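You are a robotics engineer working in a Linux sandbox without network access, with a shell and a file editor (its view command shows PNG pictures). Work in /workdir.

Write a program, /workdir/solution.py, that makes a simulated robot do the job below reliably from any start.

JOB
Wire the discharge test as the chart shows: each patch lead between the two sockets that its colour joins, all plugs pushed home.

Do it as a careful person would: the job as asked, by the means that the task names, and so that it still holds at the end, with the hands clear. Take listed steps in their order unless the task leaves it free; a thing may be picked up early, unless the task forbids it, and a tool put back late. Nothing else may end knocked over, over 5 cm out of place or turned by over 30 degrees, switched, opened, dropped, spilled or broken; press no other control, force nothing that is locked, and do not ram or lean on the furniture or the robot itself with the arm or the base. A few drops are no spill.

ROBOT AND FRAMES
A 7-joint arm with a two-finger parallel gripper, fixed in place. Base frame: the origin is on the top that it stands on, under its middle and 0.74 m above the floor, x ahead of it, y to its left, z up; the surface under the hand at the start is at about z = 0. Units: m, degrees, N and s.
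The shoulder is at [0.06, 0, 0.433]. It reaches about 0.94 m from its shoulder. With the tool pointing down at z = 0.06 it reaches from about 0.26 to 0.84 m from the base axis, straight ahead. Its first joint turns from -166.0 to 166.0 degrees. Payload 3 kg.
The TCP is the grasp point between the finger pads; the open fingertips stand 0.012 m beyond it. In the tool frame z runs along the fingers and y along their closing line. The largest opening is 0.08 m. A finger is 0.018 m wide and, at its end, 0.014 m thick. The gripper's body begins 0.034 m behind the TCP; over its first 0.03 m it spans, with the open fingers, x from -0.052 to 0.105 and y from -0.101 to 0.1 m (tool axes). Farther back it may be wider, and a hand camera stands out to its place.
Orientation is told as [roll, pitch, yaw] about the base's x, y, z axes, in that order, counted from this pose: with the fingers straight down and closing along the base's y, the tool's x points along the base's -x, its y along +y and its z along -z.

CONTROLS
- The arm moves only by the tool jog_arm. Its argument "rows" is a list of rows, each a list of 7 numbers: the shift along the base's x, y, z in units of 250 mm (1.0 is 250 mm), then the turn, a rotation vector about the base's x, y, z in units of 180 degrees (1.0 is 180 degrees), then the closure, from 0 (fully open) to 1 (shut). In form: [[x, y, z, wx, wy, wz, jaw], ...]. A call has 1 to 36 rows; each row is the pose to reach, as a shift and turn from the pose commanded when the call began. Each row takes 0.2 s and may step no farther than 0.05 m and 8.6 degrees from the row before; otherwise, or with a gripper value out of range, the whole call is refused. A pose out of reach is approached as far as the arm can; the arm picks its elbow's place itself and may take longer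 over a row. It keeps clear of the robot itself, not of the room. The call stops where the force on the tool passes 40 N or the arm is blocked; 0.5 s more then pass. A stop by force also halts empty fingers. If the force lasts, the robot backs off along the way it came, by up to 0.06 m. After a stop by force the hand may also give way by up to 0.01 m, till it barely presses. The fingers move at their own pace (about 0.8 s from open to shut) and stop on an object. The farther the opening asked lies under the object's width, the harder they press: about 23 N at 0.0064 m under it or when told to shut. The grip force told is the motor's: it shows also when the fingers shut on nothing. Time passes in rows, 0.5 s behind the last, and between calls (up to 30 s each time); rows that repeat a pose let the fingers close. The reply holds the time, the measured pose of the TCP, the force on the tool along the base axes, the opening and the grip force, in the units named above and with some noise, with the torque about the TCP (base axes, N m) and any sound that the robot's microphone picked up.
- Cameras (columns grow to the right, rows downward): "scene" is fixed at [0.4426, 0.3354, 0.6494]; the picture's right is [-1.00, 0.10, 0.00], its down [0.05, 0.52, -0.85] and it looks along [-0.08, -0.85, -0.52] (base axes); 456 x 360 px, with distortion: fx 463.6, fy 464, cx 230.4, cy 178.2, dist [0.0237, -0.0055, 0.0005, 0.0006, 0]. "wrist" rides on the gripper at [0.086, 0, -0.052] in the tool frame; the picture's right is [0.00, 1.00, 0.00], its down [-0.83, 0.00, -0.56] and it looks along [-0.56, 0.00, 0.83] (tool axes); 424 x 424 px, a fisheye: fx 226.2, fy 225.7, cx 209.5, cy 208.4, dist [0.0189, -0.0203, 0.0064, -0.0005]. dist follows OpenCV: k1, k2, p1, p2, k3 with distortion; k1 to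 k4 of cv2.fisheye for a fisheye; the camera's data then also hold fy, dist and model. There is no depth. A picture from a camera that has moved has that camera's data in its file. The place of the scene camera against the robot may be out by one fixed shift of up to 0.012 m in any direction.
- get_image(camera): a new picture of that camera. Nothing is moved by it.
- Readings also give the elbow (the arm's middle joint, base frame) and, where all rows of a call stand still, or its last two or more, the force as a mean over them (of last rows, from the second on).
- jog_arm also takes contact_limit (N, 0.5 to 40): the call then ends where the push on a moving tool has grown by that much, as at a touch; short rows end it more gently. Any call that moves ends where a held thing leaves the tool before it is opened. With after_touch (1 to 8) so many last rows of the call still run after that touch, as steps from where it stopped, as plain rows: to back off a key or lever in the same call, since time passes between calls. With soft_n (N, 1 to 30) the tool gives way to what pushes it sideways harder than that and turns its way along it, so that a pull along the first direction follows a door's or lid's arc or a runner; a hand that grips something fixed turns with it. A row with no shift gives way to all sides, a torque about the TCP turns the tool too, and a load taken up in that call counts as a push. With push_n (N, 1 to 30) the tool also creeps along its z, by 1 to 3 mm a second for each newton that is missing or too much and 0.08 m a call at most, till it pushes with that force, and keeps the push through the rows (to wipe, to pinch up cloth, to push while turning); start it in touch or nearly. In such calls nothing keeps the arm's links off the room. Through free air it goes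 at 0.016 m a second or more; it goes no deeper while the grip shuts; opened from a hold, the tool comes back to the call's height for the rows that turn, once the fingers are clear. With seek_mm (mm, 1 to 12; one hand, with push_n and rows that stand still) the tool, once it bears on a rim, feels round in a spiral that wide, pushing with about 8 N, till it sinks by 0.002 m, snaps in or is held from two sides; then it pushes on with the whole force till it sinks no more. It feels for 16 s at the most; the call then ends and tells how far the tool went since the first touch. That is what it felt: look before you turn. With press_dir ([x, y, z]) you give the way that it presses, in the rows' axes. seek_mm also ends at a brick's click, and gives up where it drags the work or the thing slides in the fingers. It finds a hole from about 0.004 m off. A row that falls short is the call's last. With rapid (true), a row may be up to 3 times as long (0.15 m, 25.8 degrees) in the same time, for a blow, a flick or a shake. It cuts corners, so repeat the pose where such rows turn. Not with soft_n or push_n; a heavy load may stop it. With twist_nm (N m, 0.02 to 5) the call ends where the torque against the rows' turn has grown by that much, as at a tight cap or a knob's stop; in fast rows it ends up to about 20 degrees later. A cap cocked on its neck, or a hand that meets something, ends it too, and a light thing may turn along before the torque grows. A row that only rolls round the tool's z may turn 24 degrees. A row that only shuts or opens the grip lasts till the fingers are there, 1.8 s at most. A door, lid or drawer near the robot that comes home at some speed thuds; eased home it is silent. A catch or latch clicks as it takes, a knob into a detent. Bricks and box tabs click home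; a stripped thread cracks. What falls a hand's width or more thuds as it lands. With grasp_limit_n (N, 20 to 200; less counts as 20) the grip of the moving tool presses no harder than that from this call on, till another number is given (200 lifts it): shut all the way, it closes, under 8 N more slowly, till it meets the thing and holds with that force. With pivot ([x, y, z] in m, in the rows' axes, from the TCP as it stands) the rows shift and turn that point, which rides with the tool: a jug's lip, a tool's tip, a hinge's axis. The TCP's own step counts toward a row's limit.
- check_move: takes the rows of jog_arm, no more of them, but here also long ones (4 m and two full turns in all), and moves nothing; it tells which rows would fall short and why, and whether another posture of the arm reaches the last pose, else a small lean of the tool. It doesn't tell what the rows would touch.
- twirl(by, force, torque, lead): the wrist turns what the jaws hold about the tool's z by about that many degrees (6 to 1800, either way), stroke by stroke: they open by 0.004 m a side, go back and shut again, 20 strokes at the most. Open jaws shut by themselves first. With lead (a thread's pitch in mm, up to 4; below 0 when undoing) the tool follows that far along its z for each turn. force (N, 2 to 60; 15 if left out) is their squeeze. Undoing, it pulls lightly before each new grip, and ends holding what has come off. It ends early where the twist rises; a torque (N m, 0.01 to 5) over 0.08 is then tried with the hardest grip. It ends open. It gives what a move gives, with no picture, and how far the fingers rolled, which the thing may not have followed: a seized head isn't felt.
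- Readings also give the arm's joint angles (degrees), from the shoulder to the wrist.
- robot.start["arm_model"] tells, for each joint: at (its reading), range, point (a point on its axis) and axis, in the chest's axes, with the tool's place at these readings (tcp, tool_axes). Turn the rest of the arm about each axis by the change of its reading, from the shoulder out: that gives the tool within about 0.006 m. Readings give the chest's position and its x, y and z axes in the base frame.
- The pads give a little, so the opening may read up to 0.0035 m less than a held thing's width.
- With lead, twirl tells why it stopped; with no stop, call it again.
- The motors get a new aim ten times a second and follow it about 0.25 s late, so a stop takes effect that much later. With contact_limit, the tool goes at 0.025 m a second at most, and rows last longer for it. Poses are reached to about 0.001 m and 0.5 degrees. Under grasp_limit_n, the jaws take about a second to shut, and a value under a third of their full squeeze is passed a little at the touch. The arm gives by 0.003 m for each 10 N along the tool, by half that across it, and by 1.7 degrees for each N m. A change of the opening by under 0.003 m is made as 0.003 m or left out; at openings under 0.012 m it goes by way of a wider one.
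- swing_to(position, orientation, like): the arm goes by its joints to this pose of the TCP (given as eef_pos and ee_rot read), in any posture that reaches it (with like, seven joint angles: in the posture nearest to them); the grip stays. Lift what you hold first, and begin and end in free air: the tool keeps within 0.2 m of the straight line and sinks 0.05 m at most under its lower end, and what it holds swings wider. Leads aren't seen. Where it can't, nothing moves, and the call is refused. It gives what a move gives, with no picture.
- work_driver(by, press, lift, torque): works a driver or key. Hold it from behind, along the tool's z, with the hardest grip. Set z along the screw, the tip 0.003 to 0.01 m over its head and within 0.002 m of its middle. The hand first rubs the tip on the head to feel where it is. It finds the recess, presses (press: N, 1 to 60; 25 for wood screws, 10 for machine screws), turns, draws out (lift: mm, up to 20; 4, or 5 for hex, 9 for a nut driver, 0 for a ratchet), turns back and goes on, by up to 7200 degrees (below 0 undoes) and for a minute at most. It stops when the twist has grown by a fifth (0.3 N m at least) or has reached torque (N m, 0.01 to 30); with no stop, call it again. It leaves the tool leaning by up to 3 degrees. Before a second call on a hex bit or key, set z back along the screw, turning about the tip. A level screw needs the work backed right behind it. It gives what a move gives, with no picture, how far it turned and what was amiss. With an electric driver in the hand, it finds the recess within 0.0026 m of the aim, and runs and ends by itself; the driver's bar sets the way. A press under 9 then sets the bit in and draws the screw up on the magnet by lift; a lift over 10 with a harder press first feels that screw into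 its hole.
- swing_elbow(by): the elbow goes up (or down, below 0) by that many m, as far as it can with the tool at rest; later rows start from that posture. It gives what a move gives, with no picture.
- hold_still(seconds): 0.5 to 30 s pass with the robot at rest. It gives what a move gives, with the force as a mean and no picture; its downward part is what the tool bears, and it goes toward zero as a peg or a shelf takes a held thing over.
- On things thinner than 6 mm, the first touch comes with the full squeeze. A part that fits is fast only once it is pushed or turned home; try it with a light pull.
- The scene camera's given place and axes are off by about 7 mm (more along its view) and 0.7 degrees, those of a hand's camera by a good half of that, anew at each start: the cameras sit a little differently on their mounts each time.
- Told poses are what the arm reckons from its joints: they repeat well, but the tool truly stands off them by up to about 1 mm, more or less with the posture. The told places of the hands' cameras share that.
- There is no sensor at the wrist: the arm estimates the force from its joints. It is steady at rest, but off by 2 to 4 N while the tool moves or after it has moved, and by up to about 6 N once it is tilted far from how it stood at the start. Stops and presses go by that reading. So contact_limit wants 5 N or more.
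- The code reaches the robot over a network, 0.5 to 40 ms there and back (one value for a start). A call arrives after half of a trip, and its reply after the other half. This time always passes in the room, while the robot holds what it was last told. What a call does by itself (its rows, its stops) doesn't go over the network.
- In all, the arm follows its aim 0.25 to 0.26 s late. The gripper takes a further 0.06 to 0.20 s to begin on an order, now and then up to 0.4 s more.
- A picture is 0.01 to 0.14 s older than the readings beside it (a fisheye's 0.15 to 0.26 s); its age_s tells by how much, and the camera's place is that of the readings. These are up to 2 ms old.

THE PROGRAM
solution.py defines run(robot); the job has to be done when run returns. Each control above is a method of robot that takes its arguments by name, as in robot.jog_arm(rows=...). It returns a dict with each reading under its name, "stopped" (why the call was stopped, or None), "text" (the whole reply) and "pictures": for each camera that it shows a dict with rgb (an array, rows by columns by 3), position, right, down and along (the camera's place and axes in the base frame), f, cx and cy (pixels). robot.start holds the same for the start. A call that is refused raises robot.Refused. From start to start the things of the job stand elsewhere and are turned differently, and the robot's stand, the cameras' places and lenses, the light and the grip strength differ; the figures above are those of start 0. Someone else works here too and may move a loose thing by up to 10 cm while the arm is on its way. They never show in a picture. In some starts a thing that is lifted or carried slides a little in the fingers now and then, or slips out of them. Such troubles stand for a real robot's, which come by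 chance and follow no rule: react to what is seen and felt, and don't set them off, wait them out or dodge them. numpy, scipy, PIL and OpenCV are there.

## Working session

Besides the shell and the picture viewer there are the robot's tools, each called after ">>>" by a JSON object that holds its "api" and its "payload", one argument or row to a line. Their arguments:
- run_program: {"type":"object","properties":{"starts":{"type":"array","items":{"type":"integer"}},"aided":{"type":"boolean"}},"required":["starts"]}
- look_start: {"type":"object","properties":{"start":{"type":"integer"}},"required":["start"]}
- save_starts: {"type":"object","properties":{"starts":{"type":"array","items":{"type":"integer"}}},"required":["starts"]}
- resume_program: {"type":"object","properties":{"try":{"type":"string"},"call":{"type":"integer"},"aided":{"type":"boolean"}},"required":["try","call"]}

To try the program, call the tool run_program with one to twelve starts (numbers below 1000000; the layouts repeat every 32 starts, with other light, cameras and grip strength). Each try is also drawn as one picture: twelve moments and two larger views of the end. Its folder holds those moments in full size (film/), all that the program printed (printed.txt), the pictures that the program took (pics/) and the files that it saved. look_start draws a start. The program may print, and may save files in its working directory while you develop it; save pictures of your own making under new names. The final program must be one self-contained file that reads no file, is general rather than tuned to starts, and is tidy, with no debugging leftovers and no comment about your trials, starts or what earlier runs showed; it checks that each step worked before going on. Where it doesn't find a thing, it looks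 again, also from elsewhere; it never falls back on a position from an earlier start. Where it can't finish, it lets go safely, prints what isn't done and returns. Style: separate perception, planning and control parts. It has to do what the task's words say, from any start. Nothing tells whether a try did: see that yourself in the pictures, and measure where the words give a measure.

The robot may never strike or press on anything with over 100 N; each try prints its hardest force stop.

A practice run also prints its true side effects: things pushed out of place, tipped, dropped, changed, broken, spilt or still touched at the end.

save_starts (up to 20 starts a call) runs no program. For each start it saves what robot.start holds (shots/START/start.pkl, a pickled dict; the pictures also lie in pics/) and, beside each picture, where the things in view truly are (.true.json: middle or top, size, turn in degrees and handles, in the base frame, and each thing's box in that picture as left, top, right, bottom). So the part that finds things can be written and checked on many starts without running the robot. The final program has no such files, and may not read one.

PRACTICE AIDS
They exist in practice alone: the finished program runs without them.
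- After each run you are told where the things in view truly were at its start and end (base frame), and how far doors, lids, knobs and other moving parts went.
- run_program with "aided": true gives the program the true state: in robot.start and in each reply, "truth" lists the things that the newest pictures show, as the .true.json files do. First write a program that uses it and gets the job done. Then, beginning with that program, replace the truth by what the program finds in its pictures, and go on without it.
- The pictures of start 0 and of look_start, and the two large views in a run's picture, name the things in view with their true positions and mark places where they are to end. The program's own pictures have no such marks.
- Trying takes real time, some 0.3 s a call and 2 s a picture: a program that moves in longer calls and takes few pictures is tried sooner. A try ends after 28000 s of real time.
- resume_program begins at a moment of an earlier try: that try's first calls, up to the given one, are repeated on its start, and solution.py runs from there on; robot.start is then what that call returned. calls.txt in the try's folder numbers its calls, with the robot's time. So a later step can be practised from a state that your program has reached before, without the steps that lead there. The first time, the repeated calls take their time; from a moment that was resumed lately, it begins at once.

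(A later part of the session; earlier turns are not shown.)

```bash
cd /workdir && cat build.sh && wc -l src/parts/*.py src/dev.py && cat src/parts/1_geometry.py src/parts/2a_view.py src/parts/2b_sockets.py
```

```text
#!/bin/bash
cd /workdir
if [ "$1" = final ]; then cat src/parts/*.py > solution.py; else cat src/parts/*.py src/dev.py > solution.py; fi
python3 -m py_compile solution.py && wc -l solution.py
  172 src/parts/1_geometry.py
  115 src/parts/2a_view.py
   76 src/parts/2b_sockets.py
  110 src/parts/2c_wrist.py
  226 src/parts/2d_plugs.py
  423 src/parts/3a_plan.py
  126 src/parts/4a_arm.py
  410 src/parts/4b_job.py
   98 src/dev.py
 1756 total
"""Wires the discharge test as its chart shows.

The program finds the row of boxes, measures their sockets, reads the chart, and then
repeats one cycle till all plugs are home: look over the table, plan one step, do it.

Places are told in the bench frame: its origin lies on the table under the middle of the
boxes' fronts, x points into the sockets, y along the row and z up. Units: m, degrees, N.
"""
import itertools
from dataclasses import dataclass, field, replace

import cv2
import numpy as np
from scipy.ndimage import map_coordinates
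from scipy.optimize import least_squares, minimize
from scipy.sparse.csgraph import dijkstra
from scipy.spatial import cKDTree
from scipy.spatial.transform import Rotation

# ======================================================================================
# Geometry: frames, and the sizes of the things and of the robot
# ======================================================================================

AHEAD, LEFT, UP = np.eye(3)
FINGERS_DOWN = np.diag([-1.0, 1.0, -1.0])
COLOURS = ("red", "yellow", "blue", "black")

BOX_PITCH = 0.125
BOX_HEIGHT = 0.067
SOCKET_HEIGHT = 0.036
SOCKET_OFFSETS = np.array([(1.5 - k // 2) * BOX_PITCH + (0.5 - k % 2) * 0.06 for k in range(8)])
ROW_OF_BOXES = np.array([[0.0, -0.246, 0.0], [0.1, 0.246, BOX_HEIGHT]])
RAIL = np.array([[-0.003, -0.28, 0.0], [0.1, 0.28, 0.006]])
WORK_AREA = np.array([[-0.38, -0.42], [0.08, 0.42]])

PLUG_LENGTH = 0.032
PLUG_WIDTH = 0.013
PLUG_BEVEL = 0.0017
PIN_LENGTH = 0.02
SLEEVE_LENGTH = 0.009
CORD_WIDTH = 0.0036

FULL_OPENING = 0.08
FINGER_WIDTH = 0.018
FINGER_THICKNESS = 0.014
FINGER_OVERHANG = 0.012
HAND_HEIGHT = 0.034                         # of the gripper's body over the TCP
SHOULDER = np.array([0.06, 0.0, 0.433])
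WRIST_HEIGHT, WRIST_OFFSET = 0.207, 0.088   # of the wrist's middle, from the TCP along and across the tool
WRIST_RANGE = (0.23, 0.717)                 # of its distance from the shoulder
ROBOT_PLATE = np.array([[-0.19, -0.135, 0.0], [0.16, 0.215, 0.1]])


def direction(angle):
    """The level unit vector with this heading."""
    return np.array([np.cos(np.radians(angle)), np.sin(np.radians(angle)), 0.0])


def bearing(vector):
    return np.degrees(np.arctan2(vector[..., 1], vector[..., 0]))


def wrapped(angle, middle=0.0):
    """The same angle, within half a turn of the given middle."""
    return (angle - middle + 180.0) % 360.0 - 180.0 + middle


def turned(vector):
    """The rotation matrix of a rotation vector in degrees."""
    return Rotation.from_rotvec(vector, degrees=True).as_matrix()


def ramp(value, start, end):
    return np.clip((value - start) / (end - start), 0.0, 1.0)


def grid(*axes):
    """All combinations of the values on these axes, one in a row."""
    return np.stack(np.meshgrid(*axes, indexing="ij"), -1).reshape(-1, len(axes))


def distance_to_box(points, box):
    """How far points lie outside a box given by two corners (below 0 inside it)."""
    beyond = np.maximum(box[0] - points, points - box[1])
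    return np.linalg.norm(np.maximum(beyond, 0.0), axis=-1) + np.minimum(beyond.max(-1), 0.0)


class Frame:
    """A frame with a level x and y, given by its origin and heading in the base frame."""

    def __init__(self, x=0.0, y=0.0, heading=0.0):
        self.origin = np.array([x, y, 0.0])
        self.heading = heading
        self.axes = turned(heading * UP)

    def to_base(self, points):
        return self.origin + points @ self.axes.T

    def from_base(self, points):
        return (points - self.origin) @ self.axes


@dataclass(frozen=True)
class Pose:
    """A pose of the tool: turned by yaw from fingers down, then leant about the bench's x and y."""

    position: np.ndarray
    yaw: float = 0.0
    roll: float = 0.0
    pitch: float = 0.0

    @classmethod
    def of(cls, position, axes):
        lean = np.cross(UP, -axes[:, 2])
        sine = np.linalg.norm(lean)
        lean = lean * np.degrees(np.arctan2(sine, -axes[2, 2])) / max(sine, 1e-9)
        return cls(position, bearing(turned(-lean) @ -axes[:, 0]), lean[0], lean[1])

    @property
    def axes(self):
        return turned([self.roll, self.pitch, 0.0]) @ turned(self.yaw * UP) @ FINGERS_DOWN

    def shifted(self, shift):
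        return replace(self, position=self.position + shift)

    def at_height(self, z):
        return self.shifted((z - self.position[2]) * UP)


@dataclass(frozen=True)
class Plug:
    """A plug: the middle of its body, the heading of its pin and how far the pin points up.

    The score tells how well it fits the pictures; the roll is its turn about the pin."""

    colour: str
    centre: np.ndarray
    heading: float = 0.0
    rise: float = 0.0
    score: float = 0.0
    roll: float = 0.0

    @property
    def axes(self):
        return turned(self.heading * UP) @ turned(-self.rise * LEFT) @ turned(self.roll * AHEAD)

    def along(self, distance):
        return self.centre + np.multiply.outer(distance, self.axes[:, 0])


@dataclass
class Bench:
    """What is fixed during the job: the bench frame, the sockets and the hand camera's mount."""

    frame: Frame
    sockets: np.ndarray = field(default_factory=lambda: grid([0.0], SOCKET_OFFSETS, [SOCKET_HEIGHT]))
    mount: np.ndarray = field(default_factory=lambda: np.zeros(6))


@dataclass(frozen=True)
class Shot:
    """A picture, with the tool's place and axes in the base frame and the jaws' opening."""

    picture: dict
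    tcp: np.ndarray
    tool_axes: np.ndarray
    opening: float


class Setback(Exception):
    """A step did not work as planned; it may be tried again after a new look."""


# ======================================================================================
# Perception
# ======================================================================================


class Camera:
    """A camera's place and lens, in a given frame and with a correction of its mount."""

    def __init__(self, picture, frame=Frame(), mount=np.zeros(6)):
        axes = np.array([picture["right"], picture["down"], picture["along"]])
        self.position = frame.from_base(np.asarray(picture["position"]) + mount[:3] @ axes)
        self.axes = turned(mount[3:]).T @ axes @ frame.axes
        self.focal = np.array([picture["f"], picture.get("fy", picture["f"])])
        self.middle = np.array([picture["cx"], picture["cy"]])
        self.fisheye = picture.get("model") == "fisheye"
        self.distortion = np.asarray(picture.get("dist", np.zeros(5)))

    def fisheye_radius(self, angle):
        return angle * np.polyval([*self.distortion[3::-1], 1.0], angle ** 2)

    def project(self, points):
        """The column and row at which each point shows."""
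        local = (points - self.position) @ self.axes.T
        across, depth = local[..., :2], local[..., 2:]
        if self.fisheye:
            radius = np.maximum(np.linalg.norm(across, axis=-1, keepdims=True), 1e-9)
            flat = across / radius * self.fisheye_radius(np.minimum(np.arctan2(radius, depth), 1.3))
        else:
            k1, k2, _, _, k3 = self.distortion
            flat = across / np.maximum(depth, 1e-3)
            flat = flat * np.polyval([k3, k2, k1, 1.0], np.minimum((flat ** 2).sum(-1, keepdims=True), 1.0))
        return flat * self.focal + self.middle

    def sample(self, image, points):
        """The picture's values at these points (0 outside it), for a 2-D array of points."""
        pixels = self.project(points).astype(np.float32)
        return cv2.remap(image, pixels[..., 0], pixels[..., 1], cv2.INTER_LINEAR)


def balanced(rgb, usable=True):
    """The picture divided by the colour of its plain grey parts."""
    image = rgb.astype(np.float32) + 4.0
    level = image.mean(2)
    plain = usable & (np.ptp(image, axis=2) < 0.35 * level)
    plain &= level > np.percentile(level[plain], 35)
    return image / np.median(image[plain], axis=0)


# ---- The row of boxes ----------------------------------------------------------------


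def box_colour_maps(rgb):
    """How much each pixel looks like the blue, the white, the yellow and the dark box."""
    image = balanced(rgb)
    red, green, blue = np.moveaxis(np.log(image), 2, 0)
    level = np.log(image.mean(2))
    grey = ramp(np.abs(red - blue) + np.abs(red - green), 0.45, 0.25)
    return np.stack([ramp(blue - red, 0.35, 0.7),
                     grey * ramp(level, -0.05, 0.3),
                     ramp(green - blue, 0.5, 1.0) * ramp(red - green, 0.9, 0.6),
                     grey * ramp(level, -0.3, -0.6)])


def row_pattern():
    """Points (x, y, z, box, weight) that should (1) or should not (-1) show a box's colour."""
    points = []
    for box, across in itertools.product(range(4), np.linspace(-0.048, 0.048, 7)):
        y = (1.5 - box) * BOX_PITCH + across
        for x in np.linspace(0.008, 0.085, 6):
            on_dial = box == 2 and abs(across) < 0.04 and 0.03 < x < 0.08
            points.append((x, y, BOX_HEIGHT, 1 if on_dial else box, 1))
        if box != 1:
            points += [(0.0, y, z, box, 1) for z in (0.012, 0.025, 0.04, 0.055)]
            points += [(x, y, z, box, -1) for x, z in ((-0.015, 0.0), (-0.03, 0.0), (0.11, BOX_HEIGHT))]
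    return np.array(points)


def pattern_scores(camera, maps, pattern, places):
    """How well a pattern fits the colour maps at each place (x, y, heading); 1 is best."""
    places = np.atleast_2d(places)
    flat = (pattern[:, 0] + 1j * pattern[:, 1]) * np.exp(1j * np.radians(places[:, 2:]))
    points = np.stack(np.broadcast_arrays(places[:, :1] + flat.real, places[:, 1:2] + flat.imag, pattern[:, 2]), -1)
    pixels = camera.project(points)
    layer = np.broadcast_to(pattern[:, 3], flat.shape)
    values = map_coordinates(maps, [layer, pixels[..., 1], pixels[..., 0]], order=1)
    return values @ pattern[:, 4] / np.maximum(pattern[:, 4], 0).sum()


def best_place(camera, maps, pattern, places):
    """The place (x, y, heading) near one of the given ones where a pattern fits best, and its score."""
    rough = pattern_scores(camera, maps, pattern[pattern[:, 4] > 0][::11], places)
    places = places[np.argsort(-rough)[:3000]]
    fits = []
    for place in places[np.argsort(-pattern_scores(camera, maps, pattern, places))[:6]]:
        simplex = place + np.vstack([np.zeros(3), np.diag([0.01, 0.01, 3.0])])
        fits.append(minimize(lambda p: -pattern_scores(camera, maps, pattern, p)[0], place, method="Nelder-Mead",
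                             options={"initial_simplex": simplex, "xatol": 0.01, "fatol": 1e-3}))
    best = min(fits, key=lambda fit: fit.fun)
    return best.x, -best.fun


def find_row(picture):
    """The bench frame, to a centimetre or two, or None if the picture doesn't show the boxes."""
    places = grid(np.arange(-0.2, 0.9, 0.025), np.arange(-0.8, 0.8, 0.025), np.arange(0.0, 360.0, 8.0))
    place, score = best_place(Camera(picture), box_colour_maps(picture["rgb"]), row_pattern(), places)
    return Frame(*place) if score > 0.5 else None


def find_row_near(picture, frame):
    """A better bench frame from a close picture, or None if it shows no boxes near this one."""
    places = grid(np.arange(-0.06, 0.061, 0.01), np.arange(-0.06, 0.061, 0.01), np.arange(-8.0, 9.0, 2.0))
    place, score = best_place(Camera(picture, frame), box_colour_maps(picture["rgb"]), row_pattern(), places)
    return Frame(*frame.to_base(place * [1, 1, 0])[:2], frame.heading + place[2]) if score > 0.45 else None


# ---- The sockets, and the hand camera's mount -----------------------------------------

PATCH_PIXEL = 1.0 / 3000.0


def find_collar(camera, rgb, guess, reach):
    """The pixel that shows the middle of a socket's collar within reach of the guess, or None."""
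    rim = int(0.0125 / PATCH_PIXEL)
    half = rim + int(reach / PATCH_PIXEL)
    steps = np.arange(-half, half + 1) * PATCH_PIXEL
    patch = camera.sample(rgb, guess + steps[:, None, None] * UP + steps[None, :, None] * LEFT).astype(np.float32)
    logs = np.log(patch + 12.0)

    radius = np.hypot(*np.mgrid[-rim:rim + 1, -rim:rim + 1]) * PATCH_PIXEL
    means, spread = [], 0.003
    for inner, outer in ((0.004, 0.0075), (0.0095, 0.012)):
        ring = ((radius > inner) & (radius < outer)).astype(np.float32)
        means.append(cv2.filter2D(logs, -1, ring / ring.sum()))
        spread = spread + (cv2.filter2D(logs ** 2, -1, ring / ring.sum()) - means[-1] ** 2).sum(2)
    contrast = means[0] - means[1]
    scores = ((contrast ** 2).sum(2) / spread)[rim:-rim, rim:-rim]
    if scores.max() < 5.0:
        return None
    row, column = np.array(np.unravel_index(scores.argmax(), scores.shape)) + rim

    collar = cv2.GaussianBlur(patch @ (contrast[row, column] / np.exp(means[1][row, column])), (0, 0), 1.5)
    angles = np.linspace(0.0, 2.0 * np.pi, 48, endpoint=False)
    spokes = np.column_stack([np.ones_like(angles), np.sin(angles), np.cos(angles)])
    radii = np.arange(0.0057, 0.0116, 0.0001) / PATCH_PIXEL
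    for _ in range(2):
        values = map_coordinates(collar, [row + spokes[:, 1:2] * radii, column + spokes[:, 2:] * radii], order=1)
        fall = np.maximum(-np.gradient(values, axis=1), 0.0) ** 3
        edge = fall @ radii / (fall.sum(1) + 1e-12)
        circle = np.linalg.lstsq(spokes, edge, rcond=None)[0]
        row, column = row + circle[1], column + circle[2]
    if np.std(edge - spokes @ circle) * PATCH_PIXEL > 0.0004 or abs(circle[0] * PATCH_PIXEL - 0.0085) > 0.001:
        return None
    return camera.project(guess + PATCH_PIXEL * ((row - half) * UP + (column - half) * LEFT))


def measure_bench(shots, frame):
    """Fits the bench frame, the sockets and the camera's mount to the collars seen in the shots.

    Gives None unless enough collars were seen and they all agree."""
    spread = np.array([0.02, 0.02, 4.0, 0.0005, *[0.0005] * 8, *[0.004] * 3, *[0.6] * 3])

    def bench_of(change):
        change = change * spread
        sockets = np.column_stack([np.zeros(8), SOCKET_OFFSETS + change[4:12], np.full(8, SOCKET_HEIGHT + change[3])])
        return Bench(Frame(*(frame.origin[:2] + change[:2]), frame.heading + change[2]), sockets, change[12:])

    def misfit(change):
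        bench = bench_of(change)
        shown = np.array([Camera(shot.picture, bench.frame, bench.mount).project(bench.sockets) for shot in shots])
        return np.concatenate([(shown[pictures, sockets] - pixels).ravel() / 0.4, change])

    change = np.zeros(len(spread))
    for reach in (0.02, 0.005):
        bench, seen = bench_of(change), []
        for index, shot in enumerate(shots):
            camera = Camera(shot.picture, bench.frame, bench.mount)
            for socket in np.flatnonzero(np.linalg.norm(bench.sockets - camera.position, axis=1) < 0.27):
                pixel = find_collar(camera, shot.picture["rgb"], bench.sockets[socket], reach)
                if pixel is not None:
                    seen.append((index, socket, pixel))
        if len(seen) < 10:
            return None
        pictures, sockets, pixels = map(np.array, zip(*seen))
        for loss in ("soft_l1", "cauchy"):
            change = least_squares(misfit, change, loss=loss, f_scale=2.0).x
    agreeing = np.linalg.norm(misfit(change)[:2 * len(seen)].reshape(-1, 2), axis=1) < 3.0
    if agreeing.sum() < 18 or len(set(sockets[agreeing])) < 6:
        return None
    return bench_of(change)
```

```bash
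cd /workdir && cat src/parts/2c_wrist.py src/parts/2d_plugs.py
```

```text
# ---- Pictures of the hand camera -------------------------------------------------------


def disc(width):
    size = 2 * int(width / 2) + 1
    return cv2.getStructuringElement(cv2.MORPH_ELLIPSE, (size, size))


def rays_hit_box(origin, rays, box):
    with np.errstate(divide="ignore", invalid="ignore"):
        first, second = (box[0] - origin) / rays, (box[1] - origin) / rays
    return np.maximum(np.minimum(first, second).max(-1), 0.0) < np.maximum(first, second).min(-1)


class View(Camera):
    """A picture of the hand camera, with what each pixel may show and the leads' colours in it."""

    def __init__(self, shot, bench):
        super().__init__(shot.picture, bench.frame, bench.mount)
        self.rgb = shot.picture["rgb"]
        rays, off_axis = self.pixel_rays()
        self.clear = (off_axis < 1.08) & ~self.shows_hand(rays, shot, bench.frame)
        self.before_table = (off_axis < 1.08) & self.shows_table(rays, bench.frame)
        self.table = self.clear & self.before_table
        self.colours = self.lead_colours()

    def pixels_for(self, size):
        """How many pixels a thing of this size spans on the table below the camera."""
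        return size * self.focal[0] / max(self.position[2], 0.12)

    def on_table(self, colour):
        """A colour's map for things on the table; a gleam on a black plug is filled in."""
        seen = self.colours[colour] * self.table
        if colour != "black":
            return seen
        return np.maximum(seen, cv2.morphologyEx(seen, cv2.MORPH_CLOSE, disc(self.pixels_for(0.011)), borderValue=0))

    def pixel_rays(self):
        rows, columns = np.indices(self.rgb.shape[:2])
        flat = (np.dstack([columns, rows]) - self.middle) / self.focal
        radius = np.maximum(np.linalg.norm(flat, axis=2, keepdims=True), 1e-9)
        angles = np.linspace(0.0, 1.4, 200)
        angle = np.interp(radius, self.fisheye_radius(angles), angles)
        return np.dstack([flat / radius * np.sin(angle), np.cos(angle)]) @ self.axes, angle[..., 0]

    def shows_hand(self, rays, shot, frame):
        origin = (frame.to_base(self.position) - shot.tcp) @ shot.tool_axes
        rays = rays @ frame.axes.T @ shot.tool_axes
        inner = shot.opening / 2
        parts = [np.array([[-0.05, -1.0, -0.1], [0.02, 1.0, -0.027]])]
        for low, high in (([-0.011, inner - 0.001, -0.014], [0.011, inner + 0.017, 0.0135]),
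                          ([-0.013, inner + 0.002, -0.034], [0.013, inner + 0.034, -0.002])):
            parts += [np.array([low, high]), np.array([low, high]) * [1, -1, 1]]
        return np.any([rays_hit_box(origin, rays, part) for part in parts], axis=0)

    def shows_table(self, rays, frame):
        spots = self.position[:2] + rays[..., :2] * self.position[2] / np.maximum(-rays[..., 2:], 1e-6)
        hidden = rays_hit_box(frame.to_base(self.position), rays @ frame.axes.T, ROBOT_PLATE + [[0, 0, 0.05], [0, 0, 0]])
        for box in (ROW_OF_BOXES, RAIL):
            hidden |= rays_hit_box(self.position, rays, box + [[-0.002], [0.002]])
        return (distance_to_box(spots, WORK_AREA) < 0.0) & ~hidden

    def lead_colours(self):
        """For each lead's colour, how much each pixel looks like it (0 to 1)."""
        image = balanced(self.rgb, self.table if self.table.mean() > 0.1 else self.clear)
        image = cv2.GaussianBlur(image, (0, 0), 0.5)
        red, green, blue = np.moveaxis(image, 2, 0)
        level = image.mean(2)
        floor = np.maximum(image.max(2), 0.25)
        maps = {"red": ramp((red - 1.35 * np.maximum(green, blue)) / floor, 0.0, 0.5),
                "yellow": ramp((np.minimum(red, 1.3 * green) - blue) / floor, 0.2, 0.75) * ramp(green / red, 0.5, 0.62),
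                "blue": ramp((blue - np.maximum(red, green)) / floor, 0.12, 0.5)}
        coloured = cv2.dilate(np.max(list(maps.values()), axis=0), disc(self.pixels_for(0.005)))
        light = cv2.morphologyEx(cv2.medianBlur(level, 5), cv2.MORPH_CLOSE, np.ones((61, 61), np.uint8))
        maps["black"] = ramp(level / np.minimum(light, 1.1), 0.75, 0.45) * ramp(coloured, 0.6, 0.3)
        return maps


# ---- The chart -------------------------------------------------------------------------

CHART_UP = np.array([np.sin(np.radians(28.5)), 0.0, np.cos(np.radians(28.5))])
CHART_PITCH = 0.0987
CHART_TERMINALS = np.array([(1.5 - k // 2) * CHART_PITCH + (0.5 - k % 2) * 0.0455 for k in range(8)])


def chart_pattern():
    """Points inside (1) and just outside (-1) the chart's drawings of the coloured boxes."""
    points = []
    for box in (0, 2, 3):
        for across, up in grid(np.linspace(-0.048, 0.048, 13), np.linspace(0.162, 0.259, 13)):
            inside = abs(across) < 0.043 and 0.167 < up < 0.254
            points.append((*(up * CHART_UP + ((1.5 - box) * CHART_PITCH + across) * LEFT), box, 1 if inside else -1))
    return np.array(points)


def read_chart(view):
    """For each colour the two sockets that the chart joins with it, or None if it can't be read."""
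    places = grid(np.arange(0.05, 0.35, 0.015), np.arange(-0.3, 0.3, 0.015), np.arange(-30.0, 31.0, 5.0))
    place, score = best_place(view, box_colour_maps(view.rgb) * view.clear, chart_pattern(), places)
    across, up = np.linspace(-0.01, 0.01, 21), np.linspace(0.15, 0.16, 6)
    wiring = {colour: [] for colour in COLOURS}
    for socket, terminal in enumerate(CHART_TERMINALS):
        points = Frame(*place).to_base((terminal + across)[:, None, None] * LEFT + up[:, None] * CHART_UP)
        match = {colour: view.sample(view.colours[colour] * view.clear, points).mean(1).max() for colour in COLOURS}
        colour = max(match, key=match.get)
        if match[colour] > 0.4:
            wiring[colour].append(socket)
    return wiring if score > 0.35 and all(len(pair) == 2 for pair in wiring.values()) else None


# ---- Plugs and cords -------------------------------------------------------------------


def plug_parts():
    """The corners of a plug's convex parts in its own axes: body, sleeve and the cord's start."""
    def tube(*rings):
        return np.array([(x, *(width / 2 * direction(angle)[:2])) for x, width in rings for angle in range(0, 360, 30)])

    back, corner = -PLUG_LENGTH / 2, np.array([PLUG_LENGTH, PLUG_WIDTH, PLUG_WIDTH]) / 2
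    faces = corner - PLUG_BEVEL * (1.0 - np.eye(3))
    return [np.vstack([grid(*np.column_stack([-face, face])) for face in faces]),
            tube((back, 0.0095), (back - SLEEVE_LENGTH, 0.0055)),
            tube((back - SLEEVE_LENGTH, CORD_WIDTH), (back - SLEEVE_LENGTH - 0.008, CORD_WIDTH))]


PLUG_PARTS = plug_parts()


def outline_distance(view, plug, pixels):
    """How many pixels each of these lies outside the plug's outline (below 0 inside it)."""
    distances, axes = [], plug.axes
    for part in PLUG_PARTS:
        corners = view.project(plug.centre + part @ axes.T)
        hull = corners[cv2.convexHull(corners.astype(np.float32), returnPoints=False).ravel()]
        normals = (np.roll(hull, -1, axis=0) - hull) @ np.array([[0.0, -1.0], [1.0, 0.0]])
        normals /= np.linalg.norm(normals, axis=1, keepdims=True) + 1e-9
        distances.append((pixels @ normals.T - (hull * normals).sum(1)).max(1))
    return np.min(distances, axis=0)


def pixels_round(view, plug, margin):
    """The pixels on a plug and within a margin (m) round it."""
    reach = max(3.0, margin * view.focal[0] / np.linalg.norm(plug.centre - view.position))
    corners = view.project(plug.centre + np.vstack(PLUG_PARTS[:2]) @ plug.axes.T)
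    size = np.array(view.rgb.shape[1::-1])
    low, high = np.clip([corners.min(0) - reach, corners.max(0) + reach], 0, size).astype(int)
    pixels = grid(np.arange(low[0], high[0]), np.arange(low[1], high[1]))
    return pixels[outline_distance(view, plug, pixels) < reach]


def fit_plug(plug, evidence, spread):
    """Fits a plug's outline to pictures, and scores the fit (1 is best, 0 if too little shows).

    evidence holds (view, how much each pixel has the plug's colour, which pixels count).
    spread tells how far the plug may be from the guess: along its pin, across it, in height,
    in heading and in rise; a 0 keeps that figure."""
    spread = np.array([*spread, 0.7])
    free, guess = spread > 0, plug

    def changed(values):
        change = np.zeros(6)
        change[free] = values * spread[free]
        centre = guess.centre + turned(guess.heading * UP) @ change[:3]
        return replace(guess, centre=centre, heading=guess.heading + change[3], rise=guess.rise + change[4]), change[5]

    def misfit(values):
        candidate, swell = changed(values)
        errors = [(0.5 - 0.5 * np.tanh(outline_distance(view, candidate, pixels) - swell) - seen) * weight
                  for view, pixels, seen, weight in patches]
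        return np.concatenate([*errors, values])

    values = np.zeros(free.sum())
    for margin in (0.006, 0.004):
        patches = []
        for view, colour, counts in evidence:
            pixels = pixels_round(view, plug, margin)
            counted = pixels[counts[pixels[:, 1], pixels[:, 0]]]
            if len(counted) > max(60, 0.4 * len(pixels)):
                patches.append((view, counted, colour[counted[:, 1], counted[:, 0]], 8.0 / len(pixels) ** 0.25))
        if not patches:
            return replace(plug, score=0.0)
        values = least_squares(misfit, values, max_nfev=15, xtol=1e-3, ftol=1e-3).x
        plug, swell = changed(values)

    scores = []
    for view, pixels, seen, _ in patches:
        distance = outline_distance(view, plug, pixels) - swell
        inside, outside = seen[distance < -1.0], seen[distance > 1.0]
        scores.append(inside.mean() - outside.mean() if min(len(inside), len(outside)) > 10 else 0.0)
    return replace(plug, score=float(np.mean(sorted(scores)[-2:])))


def seated_plug(colour, socket):
    """A plug as it sits in the socket at this place."""
    return Plug(colour, socket - PLUG_LENGTH / 2 * AHEAD)


def seat_gap(views, colour, socket):
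    """How far the plug in a socket is from home, or None if the views show no plug there."""
    home = seated_plug(colour, socket)
    views = sorted(views, key=lambda view: abs(view.position[1] - socket[1]))[:2]
    evidence = [(view, view.on_table(colour), view.table) for view in views]
    fits = [fit_plug(replace(home, centre=home.along(-gap)), evidence, (0.005, 0.0007, 0.0, 1.5, 0.0)) for gap in (0.001, 0.01)]
    best = max(fits, key=lambda fit: fit.score)
    gap = home.centre[0] - best.centre[0]
    return gap if best.score > 0.55 and abs(best.centre[1] - socket[1]) < 0.003 and -0.004 < gap < PIN_LENGTH else None


def held_plug(view, guess):
    """How a plug lies between the fingers, given a guess. A slight rise is taken for none."""
    counts = view.table if guess.colour == "black" else view.before_table
    evidence = [(view, view.colours[guess.colour], counts)]
    fits = [fit_plug(replace(guess, centre=guess.centre + shift * UP), evidence, (0.0, 0.001, 0.002, 1.5, 5.0))
            for shift in (0.0, -0.004, 0.004)]
    plug = max(fits, key=lambda fit: fit.score)
    return fit_plug(replace(plug, rise=0.0), evidence, (0.0, 0.001, 0.002, 1.5, 0.0)) if abs(plug.rise) < 4.5 else plug


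class Cord:
    """The points of a cord, each with its heading and with the way along the cord from a plug."""

    def __init__(self, points, start):
        tree = cKDTree(points)
        points = np.array([points[near].mean(0) for near in tree.query_ball_point(points, 0.005)]).reshape(-1, 2)
        self.points = np.vstack([start[:2], np.unique(np.round(points / 0.003), axis=0) * 0.003])
        offsets = (self.points[:, None] - self.points) @ [1, 1j]
        gaps = np.abs(offsets)
        _, self.previous = dijkstra(gaps + 6.0 * np.maximum(gaps - 0.012, 0.0), indices=0, return_predecessors=True)
        self.lengths = np.array([np.linalg.norm(np.diff(self.way(index), axis=0), axis=1).sum() for index in range(len(gaps))])
        near = gaps < 0.014
        spread = (near * offsets ** 2).sum(1)
        self.headings = np.degrees(np.angle(spread)) / 2
        straight = np.abs(spread) > 0.8 * (near * gaps ** 2).sum(1)
        self.is_plain = straight & (near.sum(1) >= 7) & (np.abs((near * offsets).sum(1)) < 0.003 * near.sum(1))

    def way(self, index):
        indices = [index]
        while indices[-1] > 0:
            indices.append(self.previous[indices[-1]])
        return self.points[indices]

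    def course(self, index):
        """Evenly spaced points from this one back to the plug."""
        way = self.way(index)
        gone = np.append(0.0, np.cumsum(np.linalg.norm(np.diff(way, axis=0), axis=1)))
        marks = np.linspace(0.0, gone[-1], 2 + int(gone[-1] / 0.045))
        return np.column_stack([np.interp(marks, gone, coordinate) for coordinate in way.T])


class TableMap:
    """The table from above, pieced together from views: where each lead's colour shows."""

    CELL = 0.0015

    def __init__(self, views, seated=()):
        self.views = views
        self.x, self.y = (np.arange(low, high, self.CELL) for low, high in WORK_AREA.T)
        points = grid(self.x, self.y, [0.004]).reshape(len(self.x), len(self.y), 3)
        self.points = points[..., :2]
        usable = [view.table & ~self.pixels_of(view, seated) for view in views]
        steepness = np.array([(view.sample(mask.astype(np.float32), points) > 0.99) * view.position[2]
                              / np.linalg.norm(points - view.position, axis=2) for view, mask in zip(views, usable)])
        self.seen = steepness.max(0) > 0.4
        self.evidence, self.colours = {}, {}
        for colour in COLOURS:
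            images = [view.on_table(colour) for view in views]
            layers = np.array([view.sample(image, points) for view, image in zip(views, images)])
            self.colours[colour] = np.take_along_axis(layers, steepness.argmax(0)[None], 0)[0] * self.seen
            self.evidence[colour] = [(view, image, mask & ~self.covered(view, colour))
                                     for view, image, mask in zip(views, images, usable)]

    @staticmethod
    def pixels_of(view, plugs):
        mask = np.zeros(view.table.shape, bool)
        for plug in plugs:
            pixels = pixels_round(view, plug, 0.003)
            mask[pixels[:, 1], pixels[:, 0]] = True
        return mask

    @staticmethod
    def covered(view, colour):
        """The pixels that show another coloured lead, which may hide one of this colour."""
        return np.any([view.colours[other] > 0.4 for other in COLOURS if other not in (colour, "black")], axis=0)

    def value(self, layer, points):
        cells = (points[..., :2] - WORK_AREA[0]) / self.CELL
        return map_coordinates(layer, [cells[..., 0], cells[..., 1]], order=1)

    def cord_points(self, colours):
        return self.points[np.any([self.colours[colour] > 0.5 for colour in colours], axis=0)]

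    def trace_cord(self, plug):
        return Cord(self.cord_points([plug.colour]), plug.centre)

    def plug_guesses(self, colour):
        """Places and headings, best first, at which the map shows something like a plug."""
        layer = self.colours[colour]
        kernel = disc(0.011 / self.CELL).astype(np.float32)
        spots = self.points[::2, ::2][cv2.filter2D(layer, -1, kernel / kernel.sum())[::2, ::2] > 0.6]
        headings = np.arange(-180.0, 180.0, 12.0)

        def values(along, across):
            offsets = (grid(along, across) @ [1, 1j]) * np.exp(1j * np.radians(headings))[:, None]
            return self.value(layer, spots[:, None, None] + np.dstack([offsets.real, offsets.imag]))

        scores = (values(np.linspace(-0.014, 0.014, 6), [-0.004, 0.0, 0.004]).mean(2)
                  - values(np.linspace(-0.02, 0.024, 7), [-0.012, 0.012]).mean(2)
                  - 0.3 * values([0.022, 0.026], [-0.004, 0.0, 0.004]).mean(2)
                  + 0.2 * values([-0.022, -0.027], [-0.002, 0.0, 0.002]).max(2)
                  + 0.2 * values([-0.045], np.linspace(-0.015, 0.015, 13)).max(2)
                  - 0.2 * values([0.045], np.linspace(-0.012, 0.012, 11)).max(2))
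        guesses = []
        while len(guesses) < 4 and scores.size and scores.max() > 0.7:
            spot, heading = np.unravel_index(scores.argmax(), scores.shape)
            guesses.append(Plug(colour, np.append(spots[spot], PLUG_WIDTH / 2), headings[heading]))
            scores[np.linalg.norm(spots - spots[spot], axis=1) < 0.012] = 0.0
        return guesses

    def loose_plugs(self, colour):
        """The plugs of this colour that lie on the table, the surest first."""
        fits = [fit_plug(guess, self.evidence[colour], (0.006, 0.006, 0.002, 15.0, 2.5))
                for guess in self.plug_guesses(colour)]
        plugs = []
        for fit in sorted(fits, key=lambda plug: -plug.score):
            if fit.score > 0.6 and all(np.linalg.norm(fit.centre - plug.centre) > 0.0125 for plug in plugs):
                plugs.append(fit)
        return plugs

    def cord_end(self, colour, start):
        """A guess at a plug that doesn't show: the end of its cord that is farthest from start."""
        points = self.cord_points([colour])
        if len(points) < 40:
            return None
        cord = Cord(points, points[0] if start is None else start)
        return Plug(colour, np.append(cord.points[cord.lengths.argmax()], PLUG_WIDTH / 2))
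```

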